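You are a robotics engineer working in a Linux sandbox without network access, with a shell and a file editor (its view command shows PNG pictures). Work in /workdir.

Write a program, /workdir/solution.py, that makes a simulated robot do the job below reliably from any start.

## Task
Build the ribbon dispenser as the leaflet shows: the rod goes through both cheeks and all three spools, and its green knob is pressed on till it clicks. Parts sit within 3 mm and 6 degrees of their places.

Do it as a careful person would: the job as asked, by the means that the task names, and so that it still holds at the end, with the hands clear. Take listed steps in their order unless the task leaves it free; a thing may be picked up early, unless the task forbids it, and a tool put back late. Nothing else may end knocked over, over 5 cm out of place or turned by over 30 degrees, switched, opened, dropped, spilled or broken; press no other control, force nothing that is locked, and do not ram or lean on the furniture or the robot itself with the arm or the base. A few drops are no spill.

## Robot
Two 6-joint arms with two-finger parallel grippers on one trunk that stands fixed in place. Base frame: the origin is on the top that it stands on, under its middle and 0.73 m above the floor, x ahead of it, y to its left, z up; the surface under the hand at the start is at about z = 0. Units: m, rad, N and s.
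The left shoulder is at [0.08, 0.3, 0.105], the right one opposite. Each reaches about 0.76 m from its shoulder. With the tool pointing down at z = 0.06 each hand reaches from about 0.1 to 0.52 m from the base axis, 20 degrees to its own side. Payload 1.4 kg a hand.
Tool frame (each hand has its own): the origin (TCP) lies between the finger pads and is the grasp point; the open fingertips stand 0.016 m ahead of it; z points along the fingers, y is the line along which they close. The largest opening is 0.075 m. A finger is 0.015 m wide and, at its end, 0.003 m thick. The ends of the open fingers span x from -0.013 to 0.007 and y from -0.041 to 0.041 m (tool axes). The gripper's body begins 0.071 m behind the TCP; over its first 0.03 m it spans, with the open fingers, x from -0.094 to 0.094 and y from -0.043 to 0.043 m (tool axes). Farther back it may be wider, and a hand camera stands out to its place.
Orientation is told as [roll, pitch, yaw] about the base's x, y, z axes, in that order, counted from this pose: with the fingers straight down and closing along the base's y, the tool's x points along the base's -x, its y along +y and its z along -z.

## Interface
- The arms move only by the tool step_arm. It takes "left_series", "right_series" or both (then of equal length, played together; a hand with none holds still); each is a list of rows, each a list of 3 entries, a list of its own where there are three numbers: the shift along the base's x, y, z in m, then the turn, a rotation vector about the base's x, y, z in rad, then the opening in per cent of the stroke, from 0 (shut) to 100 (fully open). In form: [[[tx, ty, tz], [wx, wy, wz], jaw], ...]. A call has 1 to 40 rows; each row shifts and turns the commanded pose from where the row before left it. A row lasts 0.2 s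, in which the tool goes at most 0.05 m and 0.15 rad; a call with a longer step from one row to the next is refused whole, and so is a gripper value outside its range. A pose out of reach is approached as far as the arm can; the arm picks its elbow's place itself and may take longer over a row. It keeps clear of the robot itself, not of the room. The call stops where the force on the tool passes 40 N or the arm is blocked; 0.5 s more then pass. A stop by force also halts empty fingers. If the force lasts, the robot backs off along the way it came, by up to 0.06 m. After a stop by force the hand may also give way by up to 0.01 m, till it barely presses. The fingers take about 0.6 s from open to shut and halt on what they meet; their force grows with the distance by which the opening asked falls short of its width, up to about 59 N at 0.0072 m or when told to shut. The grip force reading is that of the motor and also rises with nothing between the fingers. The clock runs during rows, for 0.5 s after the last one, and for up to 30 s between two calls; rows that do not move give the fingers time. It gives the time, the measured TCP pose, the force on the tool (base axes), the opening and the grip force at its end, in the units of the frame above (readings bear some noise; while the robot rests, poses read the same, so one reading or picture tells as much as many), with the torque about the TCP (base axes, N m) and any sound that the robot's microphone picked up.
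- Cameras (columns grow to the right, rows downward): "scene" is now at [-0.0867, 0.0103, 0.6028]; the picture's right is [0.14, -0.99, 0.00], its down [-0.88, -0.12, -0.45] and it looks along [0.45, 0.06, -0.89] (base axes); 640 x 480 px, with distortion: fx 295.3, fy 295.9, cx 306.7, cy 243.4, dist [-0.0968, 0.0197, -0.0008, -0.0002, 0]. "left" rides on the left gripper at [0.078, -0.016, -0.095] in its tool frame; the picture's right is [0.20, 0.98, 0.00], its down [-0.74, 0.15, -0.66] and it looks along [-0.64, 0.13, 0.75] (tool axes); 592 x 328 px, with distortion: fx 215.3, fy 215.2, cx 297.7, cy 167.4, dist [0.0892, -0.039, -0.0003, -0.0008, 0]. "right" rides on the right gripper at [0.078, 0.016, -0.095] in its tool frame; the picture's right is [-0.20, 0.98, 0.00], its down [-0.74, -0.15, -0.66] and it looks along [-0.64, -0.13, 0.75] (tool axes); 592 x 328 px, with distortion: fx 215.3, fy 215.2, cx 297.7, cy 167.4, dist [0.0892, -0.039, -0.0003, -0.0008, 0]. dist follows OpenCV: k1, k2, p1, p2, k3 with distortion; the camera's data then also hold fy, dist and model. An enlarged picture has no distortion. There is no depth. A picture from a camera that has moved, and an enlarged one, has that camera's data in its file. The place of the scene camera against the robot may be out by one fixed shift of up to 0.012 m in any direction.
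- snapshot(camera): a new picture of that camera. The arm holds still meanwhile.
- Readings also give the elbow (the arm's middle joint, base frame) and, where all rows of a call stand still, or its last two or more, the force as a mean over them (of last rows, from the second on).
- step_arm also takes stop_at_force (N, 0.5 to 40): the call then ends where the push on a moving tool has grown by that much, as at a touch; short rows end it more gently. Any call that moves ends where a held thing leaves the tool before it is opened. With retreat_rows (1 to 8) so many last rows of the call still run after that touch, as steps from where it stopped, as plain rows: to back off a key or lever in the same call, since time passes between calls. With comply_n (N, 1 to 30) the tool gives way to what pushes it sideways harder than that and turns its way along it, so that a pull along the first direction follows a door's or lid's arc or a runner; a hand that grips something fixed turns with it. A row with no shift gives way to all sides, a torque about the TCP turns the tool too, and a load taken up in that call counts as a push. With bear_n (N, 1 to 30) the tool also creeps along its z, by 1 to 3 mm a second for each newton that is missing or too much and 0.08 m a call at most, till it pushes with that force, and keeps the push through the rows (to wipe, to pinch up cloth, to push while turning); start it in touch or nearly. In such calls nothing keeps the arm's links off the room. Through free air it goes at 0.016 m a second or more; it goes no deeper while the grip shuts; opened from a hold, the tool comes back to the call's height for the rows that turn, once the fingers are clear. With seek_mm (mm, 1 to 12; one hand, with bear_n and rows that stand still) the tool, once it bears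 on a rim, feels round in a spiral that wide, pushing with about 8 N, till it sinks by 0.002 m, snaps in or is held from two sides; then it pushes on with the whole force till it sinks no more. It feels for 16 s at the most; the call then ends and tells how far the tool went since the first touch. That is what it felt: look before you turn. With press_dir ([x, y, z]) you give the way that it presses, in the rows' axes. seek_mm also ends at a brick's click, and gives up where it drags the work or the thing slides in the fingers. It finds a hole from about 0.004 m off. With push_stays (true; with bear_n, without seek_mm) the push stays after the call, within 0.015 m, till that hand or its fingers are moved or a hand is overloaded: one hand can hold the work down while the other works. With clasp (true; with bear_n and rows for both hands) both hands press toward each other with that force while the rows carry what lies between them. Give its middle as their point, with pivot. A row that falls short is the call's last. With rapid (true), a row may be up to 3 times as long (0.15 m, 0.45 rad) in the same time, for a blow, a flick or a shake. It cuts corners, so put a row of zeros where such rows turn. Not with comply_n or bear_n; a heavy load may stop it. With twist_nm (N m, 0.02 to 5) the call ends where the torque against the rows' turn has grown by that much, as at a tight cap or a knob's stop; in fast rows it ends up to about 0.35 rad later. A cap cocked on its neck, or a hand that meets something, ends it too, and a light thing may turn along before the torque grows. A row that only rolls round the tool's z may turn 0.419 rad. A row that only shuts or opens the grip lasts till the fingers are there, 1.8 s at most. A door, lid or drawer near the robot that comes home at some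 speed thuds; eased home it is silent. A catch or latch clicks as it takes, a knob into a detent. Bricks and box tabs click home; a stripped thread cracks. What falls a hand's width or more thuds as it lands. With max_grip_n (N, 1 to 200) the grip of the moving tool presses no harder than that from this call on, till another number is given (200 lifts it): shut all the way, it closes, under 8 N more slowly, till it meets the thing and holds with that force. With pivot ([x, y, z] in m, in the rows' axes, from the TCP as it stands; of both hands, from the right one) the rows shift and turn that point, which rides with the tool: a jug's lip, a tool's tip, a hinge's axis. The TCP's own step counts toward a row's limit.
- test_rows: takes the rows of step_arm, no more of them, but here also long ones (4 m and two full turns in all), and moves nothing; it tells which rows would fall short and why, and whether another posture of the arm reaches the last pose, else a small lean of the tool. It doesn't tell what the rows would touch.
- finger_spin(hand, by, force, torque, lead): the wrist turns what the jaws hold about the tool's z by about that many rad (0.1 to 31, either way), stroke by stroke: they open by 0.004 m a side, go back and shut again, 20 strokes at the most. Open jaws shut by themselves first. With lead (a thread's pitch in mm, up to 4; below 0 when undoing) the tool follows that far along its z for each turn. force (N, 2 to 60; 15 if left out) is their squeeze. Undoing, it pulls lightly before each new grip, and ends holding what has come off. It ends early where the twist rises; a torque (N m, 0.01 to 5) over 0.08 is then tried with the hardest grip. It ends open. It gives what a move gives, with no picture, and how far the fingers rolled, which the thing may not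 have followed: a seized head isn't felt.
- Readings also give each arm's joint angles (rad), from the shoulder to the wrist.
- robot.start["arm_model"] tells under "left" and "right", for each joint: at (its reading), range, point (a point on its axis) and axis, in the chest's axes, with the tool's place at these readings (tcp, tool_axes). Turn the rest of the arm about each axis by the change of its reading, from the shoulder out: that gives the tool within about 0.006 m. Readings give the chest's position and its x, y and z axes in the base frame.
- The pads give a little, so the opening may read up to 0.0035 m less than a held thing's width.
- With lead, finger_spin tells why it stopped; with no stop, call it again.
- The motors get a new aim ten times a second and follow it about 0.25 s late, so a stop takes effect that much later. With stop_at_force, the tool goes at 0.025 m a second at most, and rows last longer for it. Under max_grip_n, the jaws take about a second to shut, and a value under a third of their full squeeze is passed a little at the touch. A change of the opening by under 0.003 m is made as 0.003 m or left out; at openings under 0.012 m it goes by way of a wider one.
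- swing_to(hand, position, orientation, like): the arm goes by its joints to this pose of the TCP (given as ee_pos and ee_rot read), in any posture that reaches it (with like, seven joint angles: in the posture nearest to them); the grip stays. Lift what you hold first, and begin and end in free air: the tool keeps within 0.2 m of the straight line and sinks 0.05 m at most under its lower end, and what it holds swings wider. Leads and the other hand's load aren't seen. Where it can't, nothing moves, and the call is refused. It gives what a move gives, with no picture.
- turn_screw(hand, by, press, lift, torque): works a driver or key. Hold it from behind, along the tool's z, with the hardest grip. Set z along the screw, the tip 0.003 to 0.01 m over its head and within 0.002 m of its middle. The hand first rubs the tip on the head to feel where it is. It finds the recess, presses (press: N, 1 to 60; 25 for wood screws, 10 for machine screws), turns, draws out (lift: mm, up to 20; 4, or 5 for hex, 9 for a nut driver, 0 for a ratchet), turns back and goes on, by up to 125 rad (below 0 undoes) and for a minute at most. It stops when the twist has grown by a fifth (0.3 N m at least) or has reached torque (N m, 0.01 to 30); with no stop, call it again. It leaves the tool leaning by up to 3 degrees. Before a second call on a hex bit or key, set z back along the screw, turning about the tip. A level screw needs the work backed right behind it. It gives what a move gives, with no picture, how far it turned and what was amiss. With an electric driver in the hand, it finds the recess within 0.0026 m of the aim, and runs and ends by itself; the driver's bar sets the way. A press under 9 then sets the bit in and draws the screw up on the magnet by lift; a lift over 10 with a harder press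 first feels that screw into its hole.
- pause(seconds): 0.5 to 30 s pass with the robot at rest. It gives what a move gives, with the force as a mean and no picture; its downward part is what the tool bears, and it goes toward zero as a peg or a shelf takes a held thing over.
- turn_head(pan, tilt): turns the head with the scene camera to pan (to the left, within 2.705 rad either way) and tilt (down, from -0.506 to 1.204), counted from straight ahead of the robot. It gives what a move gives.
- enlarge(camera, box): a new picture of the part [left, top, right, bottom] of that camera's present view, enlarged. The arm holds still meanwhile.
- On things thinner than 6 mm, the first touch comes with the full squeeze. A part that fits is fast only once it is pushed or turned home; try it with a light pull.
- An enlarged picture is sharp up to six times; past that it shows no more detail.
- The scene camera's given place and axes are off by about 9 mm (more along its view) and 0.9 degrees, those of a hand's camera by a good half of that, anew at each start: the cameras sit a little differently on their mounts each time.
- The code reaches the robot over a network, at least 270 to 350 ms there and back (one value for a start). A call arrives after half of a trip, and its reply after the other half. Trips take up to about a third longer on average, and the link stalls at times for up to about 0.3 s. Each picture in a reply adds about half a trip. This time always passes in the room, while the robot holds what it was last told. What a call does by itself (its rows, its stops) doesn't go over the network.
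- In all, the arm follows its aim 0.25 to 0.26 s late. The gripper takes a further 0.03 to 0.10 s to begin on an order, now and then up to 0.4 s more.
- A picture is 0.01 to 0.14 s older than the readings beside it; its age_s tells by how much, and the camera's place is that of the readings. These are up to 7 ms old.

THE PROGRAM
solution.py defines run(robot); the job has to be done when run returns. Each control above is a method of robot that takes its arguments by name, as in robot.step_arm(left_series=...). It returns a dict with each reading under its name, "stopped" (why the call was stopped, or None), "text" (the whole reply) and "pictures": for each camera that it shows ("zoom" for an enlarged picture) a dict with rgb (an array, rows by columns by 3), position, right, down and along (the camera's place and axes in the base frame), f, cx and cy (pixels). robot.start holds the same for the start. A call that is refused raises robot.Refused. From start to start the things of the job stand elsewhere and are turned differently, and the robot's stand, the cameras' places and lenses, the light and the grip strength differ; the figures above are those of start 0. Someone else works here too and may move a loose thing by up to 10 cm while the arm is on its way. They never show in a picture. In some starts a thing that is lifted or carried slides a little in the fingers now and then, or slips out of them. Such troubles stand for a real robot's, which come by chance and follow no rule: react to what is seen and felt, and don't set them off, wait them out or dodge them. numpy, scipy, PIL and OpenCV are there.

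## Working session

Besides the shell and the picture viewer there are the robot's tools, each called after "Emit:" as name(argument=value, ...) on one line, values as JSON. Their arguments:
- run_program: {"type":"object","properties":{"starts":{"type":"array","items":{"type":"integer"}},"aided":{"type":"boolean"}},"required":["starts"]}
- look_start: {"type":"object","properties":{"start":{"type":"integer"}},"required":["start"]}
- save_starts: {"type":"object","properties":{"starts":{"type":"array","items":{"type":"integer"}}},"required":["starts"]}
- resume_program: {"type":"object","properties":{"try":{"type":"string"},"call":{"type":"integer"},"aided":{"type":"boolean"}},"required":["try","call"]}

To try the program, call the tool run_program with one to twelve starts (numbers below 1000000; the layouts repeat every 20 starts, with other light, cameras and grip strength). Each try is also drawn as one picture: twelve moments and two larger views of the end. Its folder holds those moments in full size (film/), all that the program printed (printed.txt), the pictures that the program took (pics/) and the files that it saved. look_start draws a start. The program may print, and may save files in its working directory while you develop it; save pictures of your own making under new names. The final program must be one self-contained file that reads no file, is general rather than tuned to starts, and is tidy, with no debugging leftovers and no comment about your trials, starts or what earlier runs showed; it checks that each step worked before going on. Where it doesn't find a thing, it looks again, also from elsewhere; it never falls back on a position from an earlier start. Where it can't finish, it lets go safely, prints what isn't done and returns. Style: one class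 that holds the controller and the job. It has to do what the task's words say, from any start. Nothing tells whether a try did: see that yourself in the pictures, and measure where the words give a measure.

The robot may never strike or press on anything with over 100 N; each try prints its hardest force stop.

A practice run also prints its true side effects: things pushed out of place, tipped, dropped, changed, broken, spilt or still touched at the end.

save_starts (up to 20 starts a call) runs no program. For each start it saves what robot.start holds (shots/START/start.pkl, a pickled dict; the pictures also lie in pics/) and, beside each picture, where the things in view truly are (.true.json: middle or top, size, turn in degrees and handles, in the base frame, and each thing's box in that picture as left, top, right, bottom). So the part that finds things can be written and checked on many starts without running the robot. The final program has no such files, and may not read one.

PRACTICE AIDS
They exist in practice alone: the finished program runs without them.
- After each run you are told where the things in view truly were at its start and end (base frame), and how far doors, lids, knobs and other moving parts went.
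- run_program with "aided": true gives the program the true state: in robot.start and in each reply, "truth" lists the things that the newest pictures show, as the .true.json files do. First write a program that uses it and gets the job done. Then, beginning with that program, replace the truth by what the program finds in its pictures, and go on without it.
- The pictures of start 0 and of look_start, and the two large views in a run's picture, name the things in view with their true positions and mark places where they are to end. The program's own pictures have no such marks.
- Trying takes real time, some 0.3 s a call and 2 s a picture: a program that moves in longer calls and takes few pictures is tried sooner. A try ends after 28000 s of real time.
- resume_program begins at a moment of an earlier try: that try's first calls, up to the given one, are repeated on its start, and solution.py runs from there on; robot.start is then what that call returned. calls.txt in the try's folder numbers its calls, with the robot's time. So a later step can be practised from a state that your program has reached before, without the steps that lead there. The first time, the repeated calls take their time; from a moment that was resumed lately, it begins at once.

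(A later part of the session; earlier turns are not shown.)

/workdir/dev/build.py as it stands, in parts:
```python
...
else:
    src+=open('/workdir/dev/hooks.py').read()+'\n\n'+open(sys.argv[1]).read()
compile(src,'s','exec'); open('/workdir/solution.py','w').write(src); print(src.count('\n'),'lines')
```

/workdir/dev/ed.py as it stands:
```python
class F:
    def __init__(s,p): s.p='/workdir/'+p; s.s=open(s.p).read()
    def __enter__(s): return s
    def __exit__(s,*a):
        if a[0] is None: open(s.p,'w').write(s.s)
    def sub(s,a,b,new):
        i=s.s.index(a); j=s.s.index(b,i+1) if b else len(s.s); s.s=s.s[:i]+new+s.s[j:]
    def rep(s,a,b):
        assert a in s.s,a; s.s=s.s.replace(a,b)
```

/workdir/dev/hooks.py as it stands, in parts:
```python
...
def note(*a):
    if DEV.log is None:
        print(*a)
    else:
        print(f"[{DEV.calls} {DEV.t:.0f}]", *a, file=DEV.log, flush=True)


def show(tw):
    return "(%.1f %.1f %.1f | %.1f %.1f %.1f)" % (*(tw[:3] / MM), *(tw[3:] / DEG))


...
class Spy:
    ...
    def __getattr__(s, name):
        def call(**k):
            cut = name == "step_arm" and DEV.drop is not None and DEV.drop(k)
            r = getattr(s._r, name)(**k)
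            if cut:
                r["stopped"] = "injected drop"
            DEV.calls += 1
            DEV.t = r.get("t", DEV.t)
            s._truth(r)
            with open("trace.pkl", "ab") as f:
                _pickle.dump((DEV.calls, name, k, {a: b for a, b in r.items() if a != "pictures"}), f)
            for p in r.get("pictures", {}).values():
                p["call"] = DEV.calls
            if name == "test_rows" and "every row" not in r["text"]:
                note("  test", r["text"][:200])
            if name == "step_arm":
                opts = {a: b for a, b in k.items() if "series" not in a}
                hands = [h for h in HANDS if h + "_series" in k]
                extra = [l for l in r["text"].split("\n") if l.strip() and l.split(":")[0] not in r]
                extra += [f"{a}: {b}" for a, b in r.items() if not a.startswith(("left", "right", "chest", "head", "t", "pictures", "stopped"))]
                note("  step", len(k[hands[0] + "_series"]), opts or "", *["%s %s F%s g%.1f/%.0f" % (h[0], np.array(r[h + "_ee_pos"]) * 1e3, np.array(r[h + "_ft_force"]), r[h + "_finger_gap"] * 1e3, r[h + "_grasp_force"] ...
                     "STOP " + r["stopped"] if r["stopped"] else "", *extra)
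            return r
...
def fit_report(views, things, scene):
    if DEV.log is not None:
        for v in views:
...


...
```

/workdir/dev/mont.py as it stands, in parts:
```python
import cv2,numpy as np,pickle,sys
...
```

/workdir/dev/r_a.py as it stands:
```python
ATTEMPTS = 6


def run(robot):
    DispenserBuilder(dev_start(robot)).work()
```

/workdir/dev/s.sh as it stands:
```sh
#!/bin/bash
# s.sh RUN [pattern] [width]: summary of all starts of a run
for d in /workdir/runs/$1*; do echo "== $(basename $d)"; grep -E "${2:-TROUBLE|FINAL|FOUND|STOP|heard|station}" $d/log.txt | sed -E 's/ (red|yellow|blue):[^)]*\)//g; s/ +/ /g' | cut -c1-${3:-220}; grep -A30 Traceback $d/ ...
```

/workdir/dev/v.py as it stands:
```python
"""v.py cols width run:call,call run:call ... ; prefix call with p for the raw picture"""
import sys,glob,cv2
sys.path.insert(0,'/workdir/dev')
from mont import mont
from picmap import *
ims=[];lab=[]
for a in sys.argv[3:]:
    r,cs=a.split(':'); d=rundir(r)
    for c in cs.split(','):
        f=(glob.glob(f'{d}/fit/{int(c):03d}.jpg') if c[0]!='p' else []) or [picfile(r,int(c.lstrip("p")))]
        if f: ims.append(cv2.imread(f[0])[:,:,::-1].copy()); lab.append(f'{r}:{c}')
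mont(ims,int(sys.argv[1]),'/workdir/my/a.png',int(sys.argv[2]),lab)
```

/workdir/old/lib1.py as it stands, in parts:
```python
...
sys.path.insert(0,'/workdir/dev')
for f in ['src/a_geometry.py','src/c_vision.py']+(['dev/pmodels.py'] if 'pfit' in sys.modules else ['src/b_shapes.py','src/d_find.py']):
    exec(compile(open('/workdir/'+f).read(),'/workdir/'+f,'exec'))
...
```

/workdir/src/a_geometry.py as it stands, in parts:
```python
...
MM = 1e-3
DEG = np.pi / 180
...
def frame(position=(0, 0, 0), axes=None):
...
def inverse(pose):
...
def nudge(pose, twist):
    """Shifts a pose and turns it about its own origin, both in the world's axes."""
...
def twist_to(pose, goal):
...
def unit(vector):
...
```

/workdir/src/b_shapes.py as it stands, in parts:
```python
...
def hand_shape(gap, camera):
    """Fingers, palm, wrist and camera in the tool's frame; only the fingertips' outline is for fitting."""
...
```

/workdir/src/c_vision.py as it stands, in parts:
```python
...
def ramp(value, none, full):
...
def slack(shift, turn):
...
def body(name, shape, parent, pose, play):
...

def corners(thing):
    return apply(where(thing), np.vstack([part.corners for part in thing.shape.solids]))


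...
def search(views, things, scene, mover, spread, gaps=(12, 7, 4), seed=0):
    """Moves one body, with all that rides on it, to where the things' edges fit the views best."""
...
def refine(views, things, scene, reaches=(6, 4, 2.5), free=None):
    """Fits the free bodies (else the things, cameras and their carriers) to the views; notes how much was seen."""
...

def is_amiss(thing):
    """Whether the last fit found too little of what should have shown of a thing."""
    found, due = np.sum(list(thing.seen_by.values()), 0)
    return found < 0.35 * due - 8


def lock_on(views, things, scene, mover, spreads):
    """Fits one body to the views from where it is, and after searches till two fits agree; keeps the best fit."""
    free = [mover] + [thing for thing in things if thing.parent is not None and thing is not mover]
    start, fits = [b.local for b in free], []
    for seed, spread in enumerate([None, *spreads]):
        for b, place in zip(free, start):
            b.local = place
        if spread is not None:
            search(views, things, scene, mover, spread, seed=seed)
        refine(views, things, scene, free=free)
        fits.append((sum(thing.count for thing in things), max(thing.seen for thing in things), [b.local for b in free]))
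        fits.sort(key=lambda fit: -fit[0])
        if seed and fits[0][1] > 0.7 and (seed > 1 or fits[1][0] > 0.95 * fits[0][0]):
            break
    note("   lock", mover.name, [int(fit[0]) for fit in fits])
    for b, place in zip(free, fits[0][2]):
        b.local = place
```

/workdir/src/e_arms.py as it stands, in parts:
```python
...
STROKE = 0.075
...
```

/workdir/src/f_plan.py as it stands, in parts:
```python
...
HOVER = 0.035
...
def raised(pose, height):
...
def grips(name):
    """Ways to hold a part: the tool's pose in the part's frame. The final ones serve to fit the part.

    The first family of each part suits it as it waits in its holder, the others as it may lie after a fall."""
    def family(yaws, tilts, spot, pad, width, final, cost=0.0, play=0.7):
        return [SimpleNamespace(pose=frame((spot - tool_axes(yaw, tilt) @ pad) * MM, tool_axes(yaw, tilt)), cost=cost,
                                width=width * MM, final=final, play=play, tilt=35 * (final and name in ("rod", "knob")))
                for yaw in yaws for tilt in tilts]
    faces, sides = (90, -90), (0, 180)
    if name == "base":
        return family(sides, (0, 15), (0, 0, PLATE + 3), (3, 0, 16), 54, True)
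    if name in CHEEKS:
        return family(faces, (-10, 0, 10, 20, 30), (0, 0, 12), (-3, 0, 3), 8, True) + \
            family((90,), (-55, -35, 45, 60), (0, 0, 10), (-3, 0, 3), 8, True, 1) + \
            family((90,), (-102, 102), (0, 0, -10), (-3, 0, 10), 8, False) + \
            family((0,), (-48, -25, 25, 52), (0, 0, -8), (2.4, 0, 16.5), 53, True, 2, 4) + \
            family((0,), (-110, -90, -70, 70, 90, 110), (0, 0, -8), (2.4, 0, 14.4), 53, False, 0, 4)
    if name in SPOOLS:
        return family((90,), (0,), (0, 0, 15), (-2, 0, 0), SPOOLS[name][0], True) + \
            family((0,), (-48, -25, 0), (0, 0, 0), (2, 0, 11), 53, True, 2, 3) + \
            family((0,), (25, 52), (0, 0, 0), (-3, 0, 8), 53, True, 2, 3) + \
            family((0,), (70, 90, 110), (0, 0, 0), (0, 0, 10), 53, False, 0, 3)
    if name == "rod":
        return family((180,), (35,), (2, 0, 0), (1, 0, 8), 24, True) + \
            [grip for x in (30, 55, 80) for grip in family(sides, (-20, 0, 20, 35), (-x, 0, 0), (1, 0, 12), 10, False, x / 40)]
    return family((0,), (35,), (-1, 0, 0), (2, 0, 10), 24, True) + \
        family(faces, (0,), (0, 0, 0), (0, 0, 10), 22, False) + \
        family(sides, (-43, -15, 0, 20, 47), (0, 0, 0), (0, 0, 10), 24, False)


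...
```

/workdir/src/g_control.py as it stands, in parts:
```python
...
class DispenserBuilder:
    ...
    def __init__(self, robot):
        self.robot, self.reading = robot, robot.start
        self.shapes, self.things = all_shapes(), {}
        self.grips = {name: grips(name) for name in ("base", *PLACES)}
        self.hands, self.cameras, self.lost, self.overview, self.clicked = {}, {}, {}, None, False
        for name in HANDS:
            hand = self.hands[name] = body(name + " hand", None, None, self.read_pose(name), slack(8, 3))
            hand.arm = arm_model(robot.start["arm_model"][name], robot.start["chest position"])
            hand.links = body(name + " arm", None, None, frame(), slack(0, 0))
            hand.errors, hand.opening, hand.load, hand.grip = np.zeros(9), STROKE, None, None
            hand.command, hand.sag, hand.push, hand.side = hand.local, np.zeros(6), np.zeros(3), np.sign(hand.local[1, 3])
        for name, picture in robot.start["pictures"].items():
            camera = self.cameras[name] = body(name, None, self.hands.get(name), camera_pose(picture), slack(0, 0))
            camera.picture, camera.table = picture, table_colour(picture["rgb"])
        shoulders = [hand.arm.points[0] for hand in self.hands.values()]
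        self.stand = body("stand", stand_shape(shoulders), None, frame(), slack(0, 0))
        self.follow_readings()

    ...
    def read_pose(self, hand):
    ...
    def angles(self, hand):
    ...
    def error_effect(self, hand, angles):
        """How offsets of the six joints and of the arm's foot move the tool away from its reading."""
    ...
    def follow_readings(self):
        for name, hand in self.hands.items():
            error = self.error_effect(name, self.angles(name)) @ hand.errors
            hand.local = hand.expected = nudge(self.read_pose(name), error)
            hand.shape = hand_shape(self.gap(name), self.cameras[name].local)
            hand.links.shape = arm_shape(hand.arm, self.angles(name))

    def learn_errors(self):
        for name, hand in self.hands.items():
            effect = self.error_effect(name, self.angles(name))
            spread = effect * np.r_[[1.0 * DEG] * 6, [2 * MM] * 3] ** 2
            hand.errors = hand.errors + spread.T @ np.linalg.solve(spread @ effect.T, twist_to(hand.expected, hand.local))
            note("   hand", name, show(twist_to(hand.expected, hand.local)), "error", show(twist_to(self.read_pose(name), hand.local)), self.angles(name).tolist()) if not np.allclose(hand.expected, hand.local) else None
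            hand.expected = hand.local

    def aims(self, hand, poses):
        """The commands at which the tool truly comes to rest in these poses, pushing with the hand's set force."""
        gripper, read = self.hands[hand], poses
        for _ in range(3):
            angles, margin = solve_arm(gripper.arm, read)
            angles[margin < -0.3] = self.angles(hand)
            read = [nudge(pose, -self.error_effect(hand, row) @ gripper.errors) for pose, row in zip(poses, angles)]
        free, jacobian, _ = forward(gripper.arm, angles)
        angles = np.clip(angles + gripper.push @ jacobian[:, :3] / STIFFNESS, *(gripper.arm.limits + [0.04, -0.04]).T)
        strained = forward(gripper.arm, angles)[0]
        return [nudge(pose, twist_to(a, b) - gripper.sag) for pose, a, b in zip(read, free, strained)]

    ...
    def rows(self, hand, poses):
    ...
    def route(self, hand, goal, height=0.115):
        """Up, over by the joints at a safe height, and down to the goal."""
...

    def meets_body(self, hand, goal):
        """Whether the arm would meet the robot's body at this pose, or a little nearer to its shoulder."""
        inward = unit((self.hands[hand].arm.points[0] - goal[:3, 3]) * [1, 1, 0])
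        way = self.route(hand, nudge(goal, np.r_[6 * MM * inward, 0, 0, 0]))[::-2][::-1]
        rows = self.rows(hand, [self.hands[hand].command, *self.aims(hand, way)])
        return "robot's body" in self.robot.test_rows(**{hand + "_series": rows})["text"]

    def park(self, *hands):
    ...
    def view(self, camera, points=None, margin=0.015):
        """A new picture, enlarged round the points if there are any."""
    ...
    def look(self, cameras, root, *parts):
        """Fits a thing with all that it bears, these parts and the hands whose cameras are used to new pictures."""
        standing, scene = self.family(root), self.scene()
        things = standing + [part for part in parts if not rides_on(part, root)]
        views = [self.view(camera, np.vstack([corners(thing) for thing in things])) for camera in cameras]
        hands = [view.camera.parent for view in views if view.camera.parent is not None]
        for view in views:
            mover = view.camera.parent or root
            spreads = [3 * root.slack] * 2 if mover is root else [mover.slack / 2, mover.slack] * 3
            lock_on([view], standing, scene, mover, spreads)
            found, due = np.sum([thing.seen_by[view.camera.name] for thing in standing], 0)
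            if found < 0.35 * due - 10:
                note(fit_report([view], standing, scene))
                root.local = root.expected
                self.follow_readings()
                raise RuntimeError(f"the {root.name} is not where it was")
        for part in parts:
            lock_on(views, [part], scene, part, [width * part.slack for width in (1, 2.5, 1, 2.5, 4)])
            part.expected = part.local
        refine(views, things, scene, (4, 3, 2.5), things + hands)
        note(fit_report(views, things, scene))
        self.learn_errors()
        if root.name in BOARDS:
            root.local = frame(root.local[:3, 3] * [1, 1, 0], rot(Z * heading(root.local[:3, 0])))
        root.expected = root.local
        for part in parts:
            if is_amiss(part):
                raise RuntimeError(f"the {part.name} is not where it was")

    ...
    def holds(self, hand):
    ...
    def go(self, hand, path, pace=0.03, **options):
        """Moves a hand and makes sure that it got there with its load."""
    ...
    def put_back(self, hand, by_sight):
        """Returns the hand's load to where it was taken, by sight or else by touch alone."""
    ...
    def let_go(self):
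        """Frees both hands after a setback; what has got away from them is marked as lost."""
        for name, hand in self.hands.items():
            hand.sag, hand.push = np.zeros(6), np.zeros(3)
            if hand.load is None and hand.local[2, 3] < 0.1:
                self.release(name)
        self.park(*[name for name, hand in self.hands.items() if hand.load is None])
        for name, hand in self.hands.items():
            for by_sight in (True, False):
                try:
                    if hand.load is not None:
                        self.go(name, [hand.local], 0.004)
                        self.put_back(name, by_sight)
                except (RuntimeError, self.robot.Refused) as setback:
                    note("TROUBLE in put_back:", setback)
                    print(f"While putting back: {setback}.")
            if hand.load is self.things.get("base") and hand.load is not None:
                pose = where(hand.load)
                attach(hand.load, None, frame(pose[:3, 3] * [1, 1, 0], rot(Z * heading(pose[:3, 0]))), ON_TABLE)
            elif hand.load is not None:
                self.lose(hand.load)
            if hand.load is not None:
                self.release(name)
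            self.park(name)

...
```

```bash
cd /workdir && dev/s.sh 030 "TROUBLE|FINAL|FOUND|STOP|heard|station|carry|seats" 260; grep -B14 -m2 "TROUBLE" runs/030_start54/log.txt | cut -c1-200
```

```text
== 030_start40
[38 53] carry cheek 1 left 0.07847573397633781 grip 6 0.03
[65 113] carry cheek 2 right 0.7739243309981512 grip 2 0.03
[93 175] carry red left 0.3358889996960292 grip 0 0.052
[119 227] carry yellow left 0.24417463883430596 grip 0 0.046
[145 281] carry blue left 0.6167378302734072 grip 0 0.04
[213 339] station rod right None [ 330. -190. 12.4] [ 0.17 -0.98 0.05] [2.98 2.99 3.55 3.59 3.61 3.61]
[213 339] carry rod right 1.0780009264253883 grip 2 0.032
[241 399] carry rod right 0.8536380318737757 grip 0 0.046
[352 564] carry knob left 0.6150650512990506 grip 0 0.046
[407 666] step 3 l [219.6 94. 70.5] F[ 0.5 13.4 1.5] g22.9/58 r [214.5 -56. 63.1] F[ 0.6 -12.7 0.9] g22.6/59 heard: snap
[426 708] FINAL cheek 1(0.2 -0.4 0.0 | 0.0 -0.5 -0.3) cheek 2(0.2 0.1 0.1 | 0.0 -0.1 0.1) red(0.2 0.0 -0.7 | 0.0 -0.0 0.1) yellow(-0.3 0.0 -0.8 | 0.0 0.1 -0.2) blue(0.5 -0.0 -0.4 | 0.0 -0.4 0.6) rod(1.0 0.3 -1.0 | 0.0 0.1 -0.0) knob(1.4 -0.4 -1.0 | 0.0 0.1 0.4
== 030_start42
[38 52] carry cheek 1 left 0.12577225523905125 grip 6 0.03
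[65 115] carry cheek 2 left 1.049189696884894 grip 7 0.03
[93 179] carry red left 0.22988151226362086 grip 0 0.052
[119 234] carry yellow left 0.2500694875345296 grip 0 0.046
[145 293] carry blue left 0.6100866787984957 grip 0 0.04
[156 323] step 21 l [317.8 83. 137.7] F[-0.5 0.2 0.2] g0.0/35 STOP stopped in row 12 (left hand): the held thing left the tool; the commanded pose is now the measured one heard: thud
[156 323] TROUBLE RuntimeError('the blue has left the hand') 
[157 324] TROUBLE in put_back: the blue has left the hand
[158 325] TROUBLE in put_back: the blue has left the hand
[169 333] seats blue [np.float64(0.0), np.float64(0.0)]
[170 333] FOUND blue scene 0.8 None [335.84 161.83 18.21] [-0.93 0.02 0.36] (-1.2 -0.2 0.2 t21)
[173 333] carry blue left 6.35477079241922 grip 5 0.075
[198 400] carry rod right 1.019276147240838 grip 0 0.046
[216 434] TROUBLE RuntimeError('the base is not where it was') 
[239 469] carry rod right 1.42982799034014 grip 0 0.046
[352 625] carry knob left 0.659458818008875 grip 0 0.046
[431 761] step 3 l [216.4 98.1 63.7] F[ 0. 12.4 0.9] g22.9/51 r [211.2 -66.7 53.2] F[ -1.7 -13.9 1.3] g22.7/51 heard: snap
[449 802] FINAL cheek 1(-0.2 0.1 0.1 | 0.0 -0.1 0.2) cheek 2(-0.1 0.2 -0.5 | 0.0 0.1 -0.0) red(-0.1 -0.0 -0.8 | 0.0 -0.1 0.1) yellow(-0.5 -0.1 -0.9 | 0.0 -0.0 0.0) blue(0.3 -0.1 -1.0 | 0.0 0.1 -0.1) rod(-0.1 0.2 -1.4 | 0.0 -0.1 0.1) knob(0.2 -0.0 -0.9 | 0.0 -0
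== 030_start54
[66 90] carry cheek 1 left 2.5099802502603925 grip 5 0.03
[70 108] TROUBLE RuntimeError('the rack is not where it was') 
[95 117] carry cheek 1 right 6.0883257353300095 grip 19 0.075
[103 148] TROUBLE RuntimeError('the fingers missed the cheek 1') 
[116 159] carry cheek 1 right 1.817306702695325 grip 8 0.03
[118 174] TROUBLE RuntimeError('the right hand did not get to its place') 
[141 181] carry cheek 1 right 6.459910226597404 grip 19 0.075
[149 212] TROUBLE RuntimeError('the fingers missed the cheek 1') 
[162 223] carry cheek 1 right 2.1308279631654634 grip 3 0.03
[163 236] TROUBLE RuntimeError('the right hand did not get to its place') 
[184 243] carry cheek 1 right 6.855634730923554 grip 19 0.075
[212 316] carry cheek 2 left 1.3184934003263162 grip 7 0.03
[240 378] carry red left 0.13101792026514955 grip 0 0.052
[266 427] carry yellow left 0.22708419943507366 grip 0 0.046
[292 479] carry blue left 0.526014812309803 grip 0 0.04
[360 534] station rod right None [ 330. -220. 12.4] [ 0.17 -0.98 0.05] [2.72 3.13 3.14 3.21 3.21 3.33]
[360 534] carry rod right 0.8879040122344715 grip 2 0.032
[386 588] carry rod right 0.7465712551274174 grip 0 0.046
[394 612] TROUBLE RuntimeError('the fingers missed the rod') 
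[57 90]   test left hand would fall short: row 8 (row 8: the arm would meet the robot's body; short by 0.007 m and 0.017 rad; no clear posture reaches the last pose from here; it does with the tool tu
[58 90]   test left hand would fall short: row 8 (row 8: the arm would meet the robot's body; short by 0.007 m and 0.017 rad; no clear posture reaches the last pose from here; it does with the tool tu
[59 90]   test right hand would fall short: row 9 (row 9: the arm would meet the robot's body; short by 0.011 m and 0.017 rad; no clear posture reaches the last pose from here; it does with the tool t
[60 90]   test right hand would fall short: row 9 (row 9: the arm would meet the robot's body; short by 0.011 m and 0.017 rad; no clear posture reaches the last pose from here; it does with the tool t
[61 90]   test left hand would fall short: row 7 (row 7: the arm would meet the robot's body; short by 0.016 m and 0.052 rad; no clear posture reaches the last pose from here; it does with the tool tu
[62 90]   test left hand would fall short: row 7 (row 7: the arm would meet the robot's body; short by 0.016 m and 0.052 rad; no clear posture reaches the last pose from here; it does with the tool tu
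[63 90]   test right hand would fall short: row 9 (row 9: the arm would meet the robot's body; short by 0.011 m and 0.017 rad; no clear posture reaches the last pose from here; it does with the tool t
[64 90]   test right hand would fall short: row 9 (row 9: the arm would meet the robot's body; short by 0.011 m and 0.017 rad; no clear posture reaches the last pose from here; it does with the tool t
[66 90] carry cheek 1 left 2.5099802502603925 grip 5 0.03
[67 106]   step 32  l [140.1 207.  118.9] F[ 1.  -0.7  0.2] g75.0/0 
[68 108]   step 6  l [140.2 207.4 117.9] F[ 0.3 -1.  -0.3] g75.0/0 
[68 108]    sag (-0.8 1.2 0.1 | -0.0 0.0 -0.2) miss (-0.0 0.9 0.8 | -0.0 0.2 -0.1)
[70 108]    lock rack [19, 19, 19]
[70 108]   fit s69 rack:17(-1.3 0.1 -0.5 y0.2) c1:-(-1.1 -0.4 0.1 y0.2) c2:-(-1.5 -0.4 0.1 y0.2)
[70 108] TROUBLE RuntimeError('the rack is not where it was') 
--
[96 136]   step 30  r [143.7 196.1 102.6] F[4.  5.  0.9] g75.0/0 
[97 138]   step 6  r [141.2 195.6  97.8] F[4.3 6.6 1.8] g75.0/0 
[97 138]    sag (-0.4 -0.2 -1.0 | -0.0 -0.1 0.1) miss (-0.7 -0.3 -1.7 | -0.0 -0.2 0.2)
[99 138]    lock rack [385, 384]
[99 138]    lock right hand [157, 157, 53]
[99 138]    lock cheek 1 [180, 179]
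[99 138]   fit s98,r99 rack:92,100(-1.4 0.3 -0.5 y-0.0) c1:92,86(-0.8 -0.3 -0.3 y-0.3) c2:76,82(-1.7 -0.4 0.2 y0.4)
[99 138]    hand right (1.1 -2.8 -6.0 | -0.5 -0.8 0.6) error (1.1 -2.8 -6.0 | -0.5 -0.8 0.6) [1.201, 0.826, 0.894, 1.251, 0.674, -1.346]
[100 142]   step 8  r [141.1 199.5  59.4] F[2.5 4.  1.3] g75.0/0 
[101 142]    lock right hand [220, 219, 179]
[101 142]   fit r101 rack:92(-1.6 0.4 -0.5 y-0.1) c1:-(-1.0 -0.2 -0.2 y-0.4) c2:80(-2.0 -0.0 0.2 y-0.4)
[101 142]    hand right (0.8 -0.7 -0.3 | -0.3 -0.0 0.2) error (1.8 -3.9 -6.4 | -0.8 -0.9 0.8) [1.203, 0.822, 1.056, 1.068, 0.667, -1.323]
[102 146]   step 6  r [140.4 199.6  56.1] F[0.5 1.1 0.4] g75.0/0 
[103 148]   step 1 {'max_grip_n': 40} r [139.8 200.4  59.1] F[-2.1 -3.2 -0.2] g0.0/28 
[103 148] TROUBLE RuntimeError('the fingers missed the cheek 1') 
```

```bash
cd /workdir && grep -m3 "test " runs/030_start54/log.txt | cut -c1-400; cat dev/picmap.py; grep -E "^\[(38[6-9]|39[0-4]) " runs/030_start54/log.txt | cut -c1-200;  grep -E "^\[(21[0-6]) " runs/030_start42/log.txt | cut -c1-240; python3 dev/v.py 3 480 30.54:69,98,101,392 30.42:215,216
```

```text
[57 90]   test left hand would fall short: row 8 (row 8: the arm would meet the robot's body; short by 0.007 m and 0.017 rad; no clear posture reaches the last pose from here; it does with the tool turned by [0.14, 
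[58 90]   test left hand would fall short: row 8 (row 8: the arm would meet the robot's body; short by 0.007 m and 0.017 rad; no clear posture reaches the last pose from here; it does with the tool turned by [0.14, 
[59 90]   test right hand would fall short: row 9 (row 9: the arm would meet the robot's body; short by 0.011 m and 0.017 rad; no clear posture reaches the last pose from here; it does with the tool turned by [0.244
import glob
def rundir(n): a=str(n).split('.'); return glob.glob(f'/workdir/runs/{int(a[0]):03d}_start'+(a[1] if a[1:] else '*'))[0]
def picfile(n,call):
    d=rundir(n)
    calls=[int(l.split()[0]) for l in open(d+'/calls.txt') if l.split()[0].isdigit() and l.split()[3] in('enlarge','snapshot')]
    files=sorted((f for f in glob.glob(d+'/pics/*.png') if '/000_' not in f),key=lambda f:int(f.split('/')[-1].split('_')[0]))
    return files[calls.index(call)-len(calls)]
[386 588] carry rod right 0.7465712551274174 grip 0 0.046
[387 600]   step 23  r [ 329.6 -226.5   71.1] F[ 1.9 -0.8  1.5] g75.0/0 
[388 602]   step 6  r [ 328.4 -225.9   68. ] F[ 0.1 -0.1  0.5] g75.0/0 
[388 602]    sag (-1.9 3.9 0.4 | 0.1 0.0 0.0) miss (-0.5 0.6 0.1 | 0.9 -0.2 -0.1)
[390 602]    lock rod [262, 261]
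[390 602]    lock right hand [218, 218]
[390 602]   fit s389,r390 rod:84,95(0.2 -0.2 -1.4 t93)
[390 602]    hand right (-0.8 0.1 -0.2 | -1.0 -0.0 -0.5) error (0.3 1.2 1.1 | 0.3 -0.5 0.5) [0.093, 0.058, 2.002, 1.117, 1.023, -1.63]
[391 606]   step 9  r [ 330.  -226.4   20.9] F[-2.1  0.3 -0.1] g46.0/0 
[392 606]    lock right hand [63, 63, 63, 63, 63, 62, 52]
[392 606]   fit r392 rod:53(0.7 -3.0 -0.5 t93)
[392 606]    hand right (-2.7 11.5 -0.5 | -0.3 -0.0 -0.1) error (-2.1 12.7 0.7 | 0.0 -0.6 0.4) [0.087, 0.129, 2.122, 0.934, 1.018, -1.649]
[393 610]   step 8  r [ 332.5 -240.1   19.4] F[-1.3 -0.7  1. ] g46.0/0 
[394 612]   step 1 {'max_grip_n': 200} r [ 332.8 -240.5   19.4] F[-0.8 -0.6  1.1] g0.0/39 
[394 612] TROUBLE RuntimeError('the fingers missed the rod') 
[394 612] CHECKPOINT trouble
[210 431]   step 20  l [336.   35.6 119.5] F[-1.7  0.8 -0.7] g75.1/0 
[210 431] CHECKPOINT rod held
[211 432]   step 1  r [ 209.3 -245.5   58.5] F[ 0.1 -0.6  0.7] g22.7/51 
[211 432]    sag (-1.5 1.0 -0.9 | -0.1 0.0 0.3) miss (-0.8 -0.8 0.2 | -0.1 0.1 0.1)
[212 433]   step 1  r [ 209.7 -242.5   58.6] F[ 0.2 -1.3  0.8] g22.7/51 
[212 433]    sag (-1.7 0.9 -0.7 | -0.1 0.1 0.3) miss (-0.4 -0.1 0.4 | -0.1 0.2 0.2)
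[213 434]   step 1  r [ 211.3 -240.2   58.5] F[ 1.5 -1.9  0.6] g22.7/51 
[213 434]    sag (-1.1 0.9 -0.6 | -0.2 0.1 0.4) miss (1.2 -0.1 0.4 | -0.1 -0.1 0.2)
[216 434]    lock base [1086, 1080]
[216 434]    lock left hand [485, 481, 328]
[216 434]    lock right hand [91, 48, 26]
[216 434]   fit r216 base:0(-0.7 0.1 -0.5 y-0.1) c1:-(-0.6 0.1 0.1 y0.9) c2:36(-0.7 0.1 0.2 y-0.1) red:0(-0.7 0.1 0.6) yellow:0(-0.7 0.1 0.6) blue:12(-0.7 0.1 0.6)
[216 434] TROUBLE RuntimeError('the base is not where it was') 
[216 434] CHECKPOINT trouble
```

View /workdir/my/a.png

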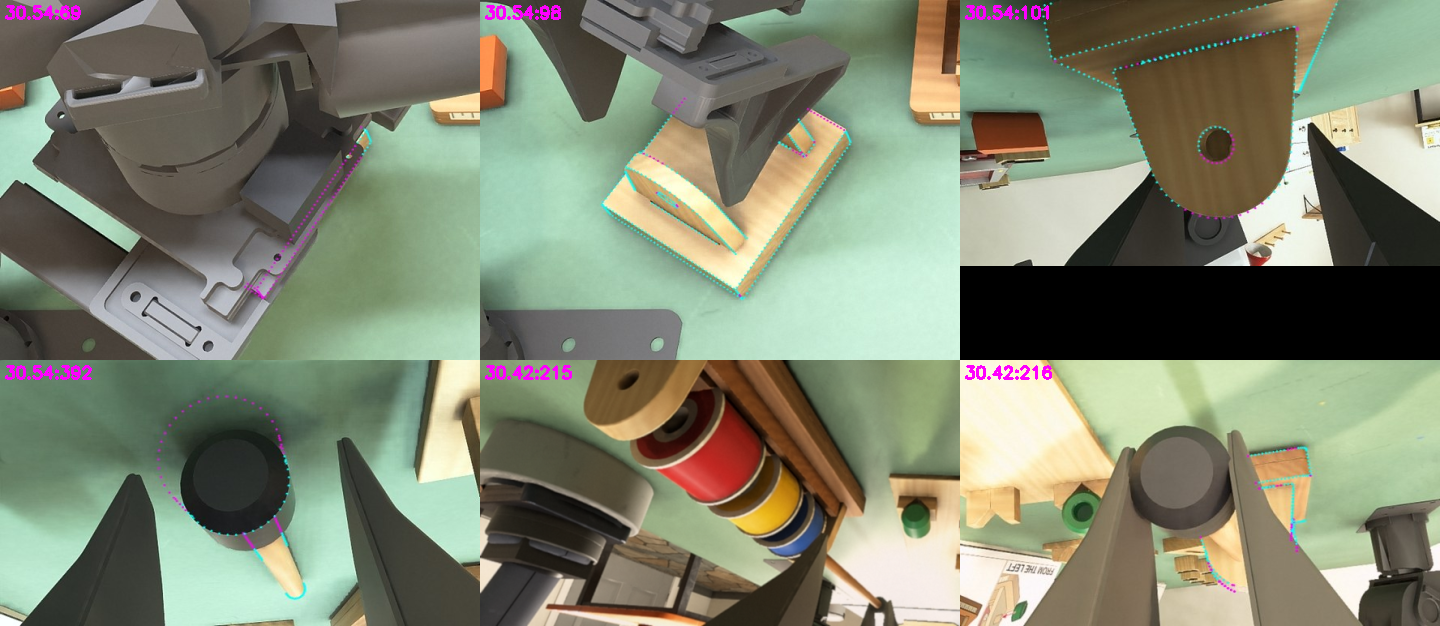

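```bash
cd /workdir && grep -E "^\[(11[0-9]|16[0-3]|18[4-9]|19[0-9]|20[0-9]) " runs/030_start54/log.txt | grep -E "step|SEAT|corner|test|TROU|carry" | cut -c1-230;  grep -E "^\[(8[0-9]|9[0-5]) " runs/030_start54/log.txt | cut -c1-130
```

```text
[113 159]   test left hand would fall short: row 8 (row 8: the arm would meet the robot's body; short by 0.046 m and 0.14 rad; no clear posture reaches the last pose from here; it does with the tool turned by [0.279, 
[114 159]   test left hand would fall short: row 8 (row 8: the arm would meet the robot's body; short by 0.046 m and 0.14 rad; no clear posture reaches the last pose from here; it does with the tool turned by [0.279, 
[116 159] carry cheek 1 right 1.817306702695325 grip 8 0.03
[117 173]   step 32  r [118.2 209.1 113.7] F[0.2 2.3 1.1] g75.0/0 
[118 174]   step 6  r [120.5 209.4 114.8] F[-1.2 -6.6 -1.2] g75.0/0 
[118 174] TROUBLE RuntimeError('the right hand did not get to its place') 
[119 181]   step 29  r [ 213.6 -408.8  130.8] F[ 1.8 -0.1  0.7] g75.0/0 
[160 223]   test left hand would fall short: row 8, 9 (row 8: the arm would meet the robot's body; short by 0.007 m and 0.087 rad; no clear posture reaches the last pose from here)
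[162 223] carry cheek 1 right 2.1308279631654634 grip 3 0.03
[163 236]   step 32  r [119.3 206.8 117.4] F[-1.1 -5.3 -1.1] g75.0/0 
[163 236] TROUBLE RuntimeError('the right hand did not get to its place') 
[184 243] carry cheek 1 right 6.855634730923554 grip 19 0.075
[185 260]   step 30  r [132.8 212.2 107.2] F[-4.1 -5.5 -0.9] g75.0/0 
[186 262]   step 6  r [129.5 211.6 105.4] F[ 0.   0.5 -0.7] g75.0/0 
[189 267]   step 9  r [128.4 211.   58.9] F[0.6 0.9 0.3] g75.0/0 
[191 270]   step 6  r [127.8 211.   51.6] F[ 0.8  1.1 -0.7] g75.0/0 
[192 271]   step 1 {'max_grip_n': 40} r [127.1 211.1  56. ] F[-2.8 -5.7 -1.1] g52.0/40 
[193 273]   step 5  r [127.4 212.1  72.3] F[ 2.4  4.6 -0.6] g52.0/39 
[194 277]   step 16  r [215.2  81.2 103.1] F[ 0.6 -0.3  1.8] g52.0/40 
[195 283]   step 26  l [270.  294.4 118.9] F[0.7 0.9 0.6] g75.0/0 
[196 286]   step 6  r [217.3  78.8  94.1] F[-0.6 -0.4 -0.5] g51.9/40 
[200 292]   step 4  r [216.7  80.4  85.4] F[1.3 1.1 0.5] g51.9/39 
[201 296]   step 18  r [216.5  82.   68.2] F[-0.3 -1.1  0.5] g51.9/39 
[201 296]    corner (4.0 -3.9 9.9 | -9.4 -0.8 -0.1)
[202 300]   step 15  r [215.7  78.9  64.6] F[-0.3  0.8 -0.1] g51.8/39 
[202 300]    corner (0.2 -2.7 6.3 | -9.0 0.1 -0.0)
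[203 307]   step 28  r [220.   85.6  66.3] F[-1.2 -1.5  1.9] g47.2/35 
[204 308]   step 4  r [219.9  85.9  67.1] F[-0.2 -1.8  0.2] g47.2/35 
[207 308] SEAT cheek 1 (0.1 2.0 -0.2 | -5.0 -0.3 -0.8)
[208 313]   step 1  r [219.5  86.   67.1] F[ 1.  -1.   0.3] g47.2/35 
[209 314]   step 1  r [220.3  86.8  67.6] F[-0.4 -0.3 -1.2] g55.2/0 
[80 117]   test right hand would fall short: row 9 (row 9: the arm would meet the robot's body; short by 0.011 m and 0.017 rad; no
[81 117]   test left hand would fall short: row 7 (row 7: the arm would meet the robot's body; short by 0.031 m and 0.105 rad; no 
[82 117]   test left hand would fall short: row 7 (row 7: the arm would meet the robot's body; short by 0.031 m and 0.105 rad; no 
[83 117]   test right hand would fall short: row 9 (row 9: the arm would meet the robot's body; short by 0.011 m and 0.017 rad; no
[84 117]   test right hand would fall short: row 9 (row 9: the arm would meet the robot's body; short by 0.011 m and 0.017 rad; no
[85 117]   test left hand would fall short: row 9 (row 9: the arm would meet the robot's body; short by 0.008 m and 0.017 rad; no 
[86 117]   test left hand would fall short: row 9 (row 9: the arm would meet the robot's body; short by 0.008 m and 0.017 rad; no 
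[87 117]   test left hand would fall short: row 7 (row 7: the arm would meet the robot's body; short by 0.037 m and 0.122 rad; no 
[88 117]   test left hand would fall short: row 7 (row 7: the arm would meet the robot's body; short by 0.037 m and 0.122 rad; no 
[89 117]   test left hand would fall short: row 6 (row 6: the arm would meet the robot's body; short by 0.044 m and 0.175 rad; no 
[90 117]   test left hand would fall short: row 6 (row 6: the arm would meet the robot's body; short by 0.044 m and 0.175 rad; no 
[91 117]   test right hand would fall short: row 9 (row 9: the arm would meet the robot's body; short by 0.013 m and 0.017 rad; no
[92 117]   test right hand would fall short: row 10 (row 10: the arm would meet the robot's body; short by 0.013 m and 0.017 rad; 
[93 117]   test left hand would fall short: row 4, 5, 6 (row 4: the arm would meet the robot's body; short by 0.011 m and 0.052 ra
[95 117] carry cheek 1 right 6.0883257353300095 grip 19 0.075
```

```bash
cd /workdir && cat > /tmp/e4.py <<'EOF'
from ed import F
with F('src/c_vision.py') as f:
    f.sub("def lock_on(", None, '''def lock_on(views, things, scene, mover, spreads):
    """Fits one body to the views from where it is, and after searches till two fits agree; keeps the best fit."""
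    free = [mover] + [thing for thing in things if thing.parent is not None and thing is not mover]
    start, fits = remember([mover, *things]), []
    for seed, spread in enumerate([None, *spreads]):
        restore(start)
        if spread is not None:
            search(views, things, scene, mover, spread, seed=seed)
        refine(views, things, scene, free=free)
        stray = np.abs(twist_to(frame(), inverse(mover.expected) @ mover.local) / mover.slack)[mover.slack > MM].max(initial=0)
        merit = sum(thing.count for thing in things) / (1 + 0.3 * ramp(stray, 1.5, 3.5))
        fits.append((merit, max(thing.seen for thing in things), remember([mover, *things])))
        fits.sort(key=lambda fit: -fit[0])
        if seed and fits[0][1] > 0.7 and (seed > 1 or fits[1][0] > 0.95 * fits[0][0]):
            break
    note("   lock", mover.name, [int(fit[0]) for fit in fits])
    restore(fits[0][2])
''')
    f.sub("def is_amiss(", "def lock_on(", '''def is_amiss(*things):
    """Whether the last fit found too little of what should have shown of these things."""
    found, due = np.sum([counts for thing in things for counts in thing.seen_by.values()], 0)
    return found < 0.35 * due - 8


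''')
    f.rep('''def corners(thing):''', '''def remember(things):
    return [(thing, dict(vars(thing))) for thing in things]


def restore(memory):
    for thing, state in memory:
        vars(thing).update(state)


def corners(thing):''')
with F('src/f_plan.py') as f:
    f.rep("family(faces, (-10, 0, 10, 20, 30), (0, 0, 12)", "family((90,), (-20, -10, 0, 10, 20, 30), (0, 0, 12)")
    f.rep("(2.4, 0, 16.5), 53, True, 2, 4)", "(2.4, 0, 16.5), 53, True, 4, 4)")
with F('src/g_control.py') as f:
    f.sub("        hands = [view.camera.parent for view in views", "        for part in parts:\n            lock_on", '''        for view in views:
            mover = view.camera.parent or root
            before = remember([mover, *standing])
            spreads = [3 * root.slack] * 2 if mover is root else [mover.slack / 2, mover.slack] * 3
            lock_on([view], standing, scene, mover, spreads)
            view.fits = not is_amiss(*standing)
            if not view.fits:
                note("BLIND", fit_report([view], standing, scene))
                restore(before)
        views = [view for view in views if view.fits]
        hands = [view.camera.parent for view in views if view.camera.parent is not None]
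        if len(cameras) - len(views) > bool(hands):
            self.follow_readings()
            raise RuntimeError(f"the {root.name} is not where it was")
''')
    f.rep('''        self.learn_errors()
        if root''', '''        for name, hand in self.hands.items():
            if any(hand is other for other in hands):
                self.learn_errors(name)
        if root''')
    f.sub("    def learn_errors(self)", "    def aims(", '''    def learn_errors(self, name):
        """Puts what a fit has shown of a hand's true pose down to the errors of its arm."""
        hand, effect = self.hands[name], self.error_effect(name, self.angles(name))
        spread = effect * np.r_[[1.0 * DEG] * 6, [2 * MM] * 3] ** 2
        hand.errors = hand.errors + spread.T @ np.linalg.solve(spread @ effect.T, twist_to(hand.expected, hand.local))
        note("   hand", name, show(twist_to(hand.expected, hand.local)), "error", show(twist_to(self.read_pose(name), hand.local)), self.angles(name).tolist(), "%.1f" % (hand.slack[0] / MM))
        hand.expected = hand.sighted = hand.local

''')
    f.rep('''            hand.shape = hand_shape(self.gap''', '''            travel = np.linalg.norm(twist_to(hand.sighted, hand.local) * np.repeat([3, 0.6], 3))
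            hand.slack = UNSIGHTED * min(0.35 + travel, 1)
            hand.shape = hand_shape(self.gap''')
    f.rep("self.read_pose(name), slack(8, 3))", "self.read_pose(name), UNSIGHTED)")
    f.rep("hand.errors, hand.opening, hand.load, hand.grip = np.zeros(9), STROKE, None, None", "hand.errors, hand.sighted, hand.opening, hand.load, hand.grip = np.zeros(9), frame(), STROKE, None, None")
    f.rep("            hand.sag, hand.push = np.zeros(6), np.zeros(3)\n            if hand.load", "            hand.sag, hand.push, hand.sighted = np.zeros(6), np.zeros(3), frame()\n            if hand.load")
    f.sub("    def meets_body(", "        rows = self.rows(hand, [self.hands", '''    def meets_body(self, hand, goal):
        """Whether the arm would meet the robot's body on its way to this pose, or to one a little nearer to the body."""
        columns = np.array([np.zeros(3), *(other.arm.points[0] for other in self.hands.values())])
        inward = unit(min((columns - goal[:3, 3]) * [1, 1, 0], key=np.linalg.norm))
        *way, above, goal = self.route(hand, nudge(goal, np.r_[6 * MM * inward, 0, 0, 0]))
        way = [*way[::2], above, raised(goal, HOVER), goal]
''')
    f.rep('''                    if hand.load is not None:
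                        self.go(name, [hand.local], 0.004)
                        self.put_back(name, by_sight)
''', '''                    if self.holds(name):
                        self.go(name, [hand.local], 0.004)
                        self.put_back(name, by_sight)
''')
with F('dev/hooks.py') as f:
    f.rep('''                extra += [f"{a}: {b}"''', '''                extra += ["STOP " + l[45:] for l in r["text"].split("\\n") if "out of reach" in l]
                extra += [f"{a}: {b}"''')
EOF
PYTHONPATH=dev python3 /tmp/e4.py && python3 dev/build.py dev/r_a.py; grep -E "KNOB|TIP" runs/030_start4[02]/log.txt | cut -d/ -f2- | cut -c10-170
```

```text
1966 lines
40/log.txt:[258 435] TIP 92 (0, 0) [90.03 -0.69  3.12] [ 0.61 -0.73] [219.16  22.7 ]
40/log.txt:[264 445] TIP 83 (0, 0) [82.43  0.17  0.69] [0.11 0.54] [219.24  22.7 ]
40/log.txt:[270 453] TIP 75 (0, 0) [75.23 -0.85 -0.85] [0.14 0.55] [219.22  22.7 ]
40/log.txt:[277 465] TIP 63 (0, 0) [62.44 -0.4  -0.82] [0.16 0.48] [219.17  22.72]
40/log.txt:[282 472] TIP 54 (0, 0) [53.76 -0.56 -0.4 ] [-0.02  0.79] [219.22  22.71]
40/log.txt:[288 480] TIP 42 (0, 0) [43.02  0.73  0.16] [-0.11  0.62] [219.17  22.76]
40/log.txt:[297 492] TIP 23 (0, 0) [23.69  0.12 -1.18] [-0.14  0.98] [219.19  22.63]
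40/log.txt:[304 502] TIP 11 (0, 0) [10.55 -1.13 -0.81] [0.29 0.6 ] [219.21  22.67]
40/log.txt:[315 516] TIP -14 (0, 0) [-15.21   0.95  -2.19] [-0.03  1.32] [219.13  22.68]
40/log.txt:[321 524] TIP -26 (0, 0) [-25.85   0.96   0.79] [-0.08  0.37] [219.14  22.62]
40/log.txt:[334 540] TIP -57 (0, 0) [-58.     0.27   1.43] [0.12 0.48] [219.11  22.61]
40/log.txt:[340 548] TIP -69 (0, 0) [-68.8    0.63   0.6 ] [-0.26  0.18] [219.11  22.68]
40/log.txt:[347 556] TIP -81 (0, 0) [-81.17  -0.27  -0.25] [-0.14  0.77] [219.21  22.63]
40/log.txt:[379 624] KNOB [-82.63   0.05  -0.99] [-94.73   5.     3.32] [-0.03  0.51] [219.12  22.62]
40/log.txt:[384 630] KNOB [-82.61  -0.08  -0.87] [-87.3   -1.06  -0.32] [-0.    0.01] [219.18  22.67]
40/log.txt:[388 638] KNOB [-82.06  -0.6   -1.39] [-79.79  -0.51  -1.55] [ 0.6  -1.06] [219.18  22.67]
40/log.txt:[391 641] KNOB [-82.22  -0.26  -1.6 ] [-94.52  -0.63  -1.81] [-0.06 -0.56] [219.14  22.64]
40/log.txt:[396 648] KNOB [-82.22  -0.25  -1.3 ] [-87.04   0.18   0.18] [-0.1   0.36] [219.17  22.66]
40/log.txt:[400 655] KNOB [-82.23  -0.38  -1.2 ] [-77.93   0.29  -0.53] [ 0.13 -0.31] [219.17  22.66]
42/log.txt:[256 506] TIP 92 (0, 0) [90.13  2.99  5.72] [-0.62 -0.28] [211.29  19.06]
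42/log.txt:[262 513] TIP 83 (0, 0) [82.24  0.23  1.06] [-0.08  0.38] [211.36  19.04]
42/log.txt:[268 521] TIP 75 (0, 0) [75.15 -0.53 -1.24] [0.14 0.77] [211.3   19.03]
42/log.txt:[275 530] TIP 63 (0, 0) [62.58  0.66  0.06] [-0.09  0.66] [211.32  19.1 ]
42/log.txt:[280 536] TIP 54 (0, 0) [54.29  0.5   0.45] [-0.    0.69] [211.28  19.08]
42/log.txt:[287 545] TIP 42 (0, 0) [41.65 -0.52 -0.4 ] [0.12 0.63] [211.29  18.99]
42/log.txt:[296 556] TIP 23 (0, 0) [23.01 -0.43 -1.34] [0.16 0.88] [211.27  19.01]
42/log.txt:[303 564] TIP 11 (0, 0) [10.75  0.69 -0.88] [-0.22  0.71] [211.23  18.98]
42/log.txt:[314 578] TIP -14 (0, 0) [-14.11   0.67  -1.85] [-0.33  0.94] [211.27  18.99]
42/log.txt:[320 585] TIP -26 (0, 0) [-25.8    0.11  -1.41] [-0.13  0.83] [211.27  18.93]
42/log.txt:[333 600] TIP -57 (0, 0) [-56.65  -0.75  -0.38] [0.09 0.76] [211.33  19.01]
42/log.txt:[340 609] TIP -69 (0, 0) [-68.88  -1.17   1.17] [0.07 0.32] [211.33  18.96]
42/log.txt:[347 618] TIP -81 (0, 0) [-81.8   -0.75  -0.39] [-0.11  0.98] [211.32  19.  ]
42/log.txt:[379 683] KNOB [-82.21   1.03  -2.82] [-95.11   2.73   2.1 ] [-0.18 -0.22] [211.38  19.01]
42/log.txt:[384 690] KNOB [-82.17   1.07  -2.91] [-89.79  -0.46   1.15] [0.22 0.83] [211.35  19.08]
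42/log.txt:[389 700] KNOB [-81.63   0.51  -3.42] [-82.52  -0.27  -0.52] [ 0.7  -1.37] [211.35  19.08]
42/log.txt:[392 702] KNOB [-81.85   0.49  -1.53] [-94.07   0.19   0.1 ] [0.11 0.29] [211.43  19.04]
42/log.txt:[397 709] KNOB [-81.79   0.52  -1.05] [-85.81  -1.68  -1.43] [-0.08 -0.1 ] [211.35  19.07]
42/log.txt:[401 717] KNOB [-81.57   0.44  -1.5 ] [-83.03   0.03  -2.19] [ 0.64 -1.61] [211.35  19.07]
42/log.txt:[404 720] KNOB [-81.63   0.48  -1.38] [-93.41   1.82  -0.48] [-0.03  0.35] [211.41  19.05]
42/log.txt:[409 727] KNOB [-81.69   0.56  -2.01] [-85.9   -0.38  -2.27] [ 0.25 -0.29] [211.39  19.  ]
42/log.txt:[413 735] KNOB [-81.38   0.37  -2.44] [-83.19  -0.02  -3.81] [ 0.74 -1.52] [211.39  19.  ]
42/log.txt:[416 738] KNOB [-81.39   0.31  -1.56] [-92.95   1.01   2.35] [0.02 0.31] [211.44  19.02]
42/log.txt:[421 744] KNOB [-81.35   0.44  -1.76] [-85.31  -0.79   0.27] [-0.11 -0.68] [211.37  19.05]
42/log.txt:[425 752] KNOB [-81.47   0.21  -1.43] [-76.48  -0.69   0.34] [ 0.35 -0.02] [211.37  19.05]
```

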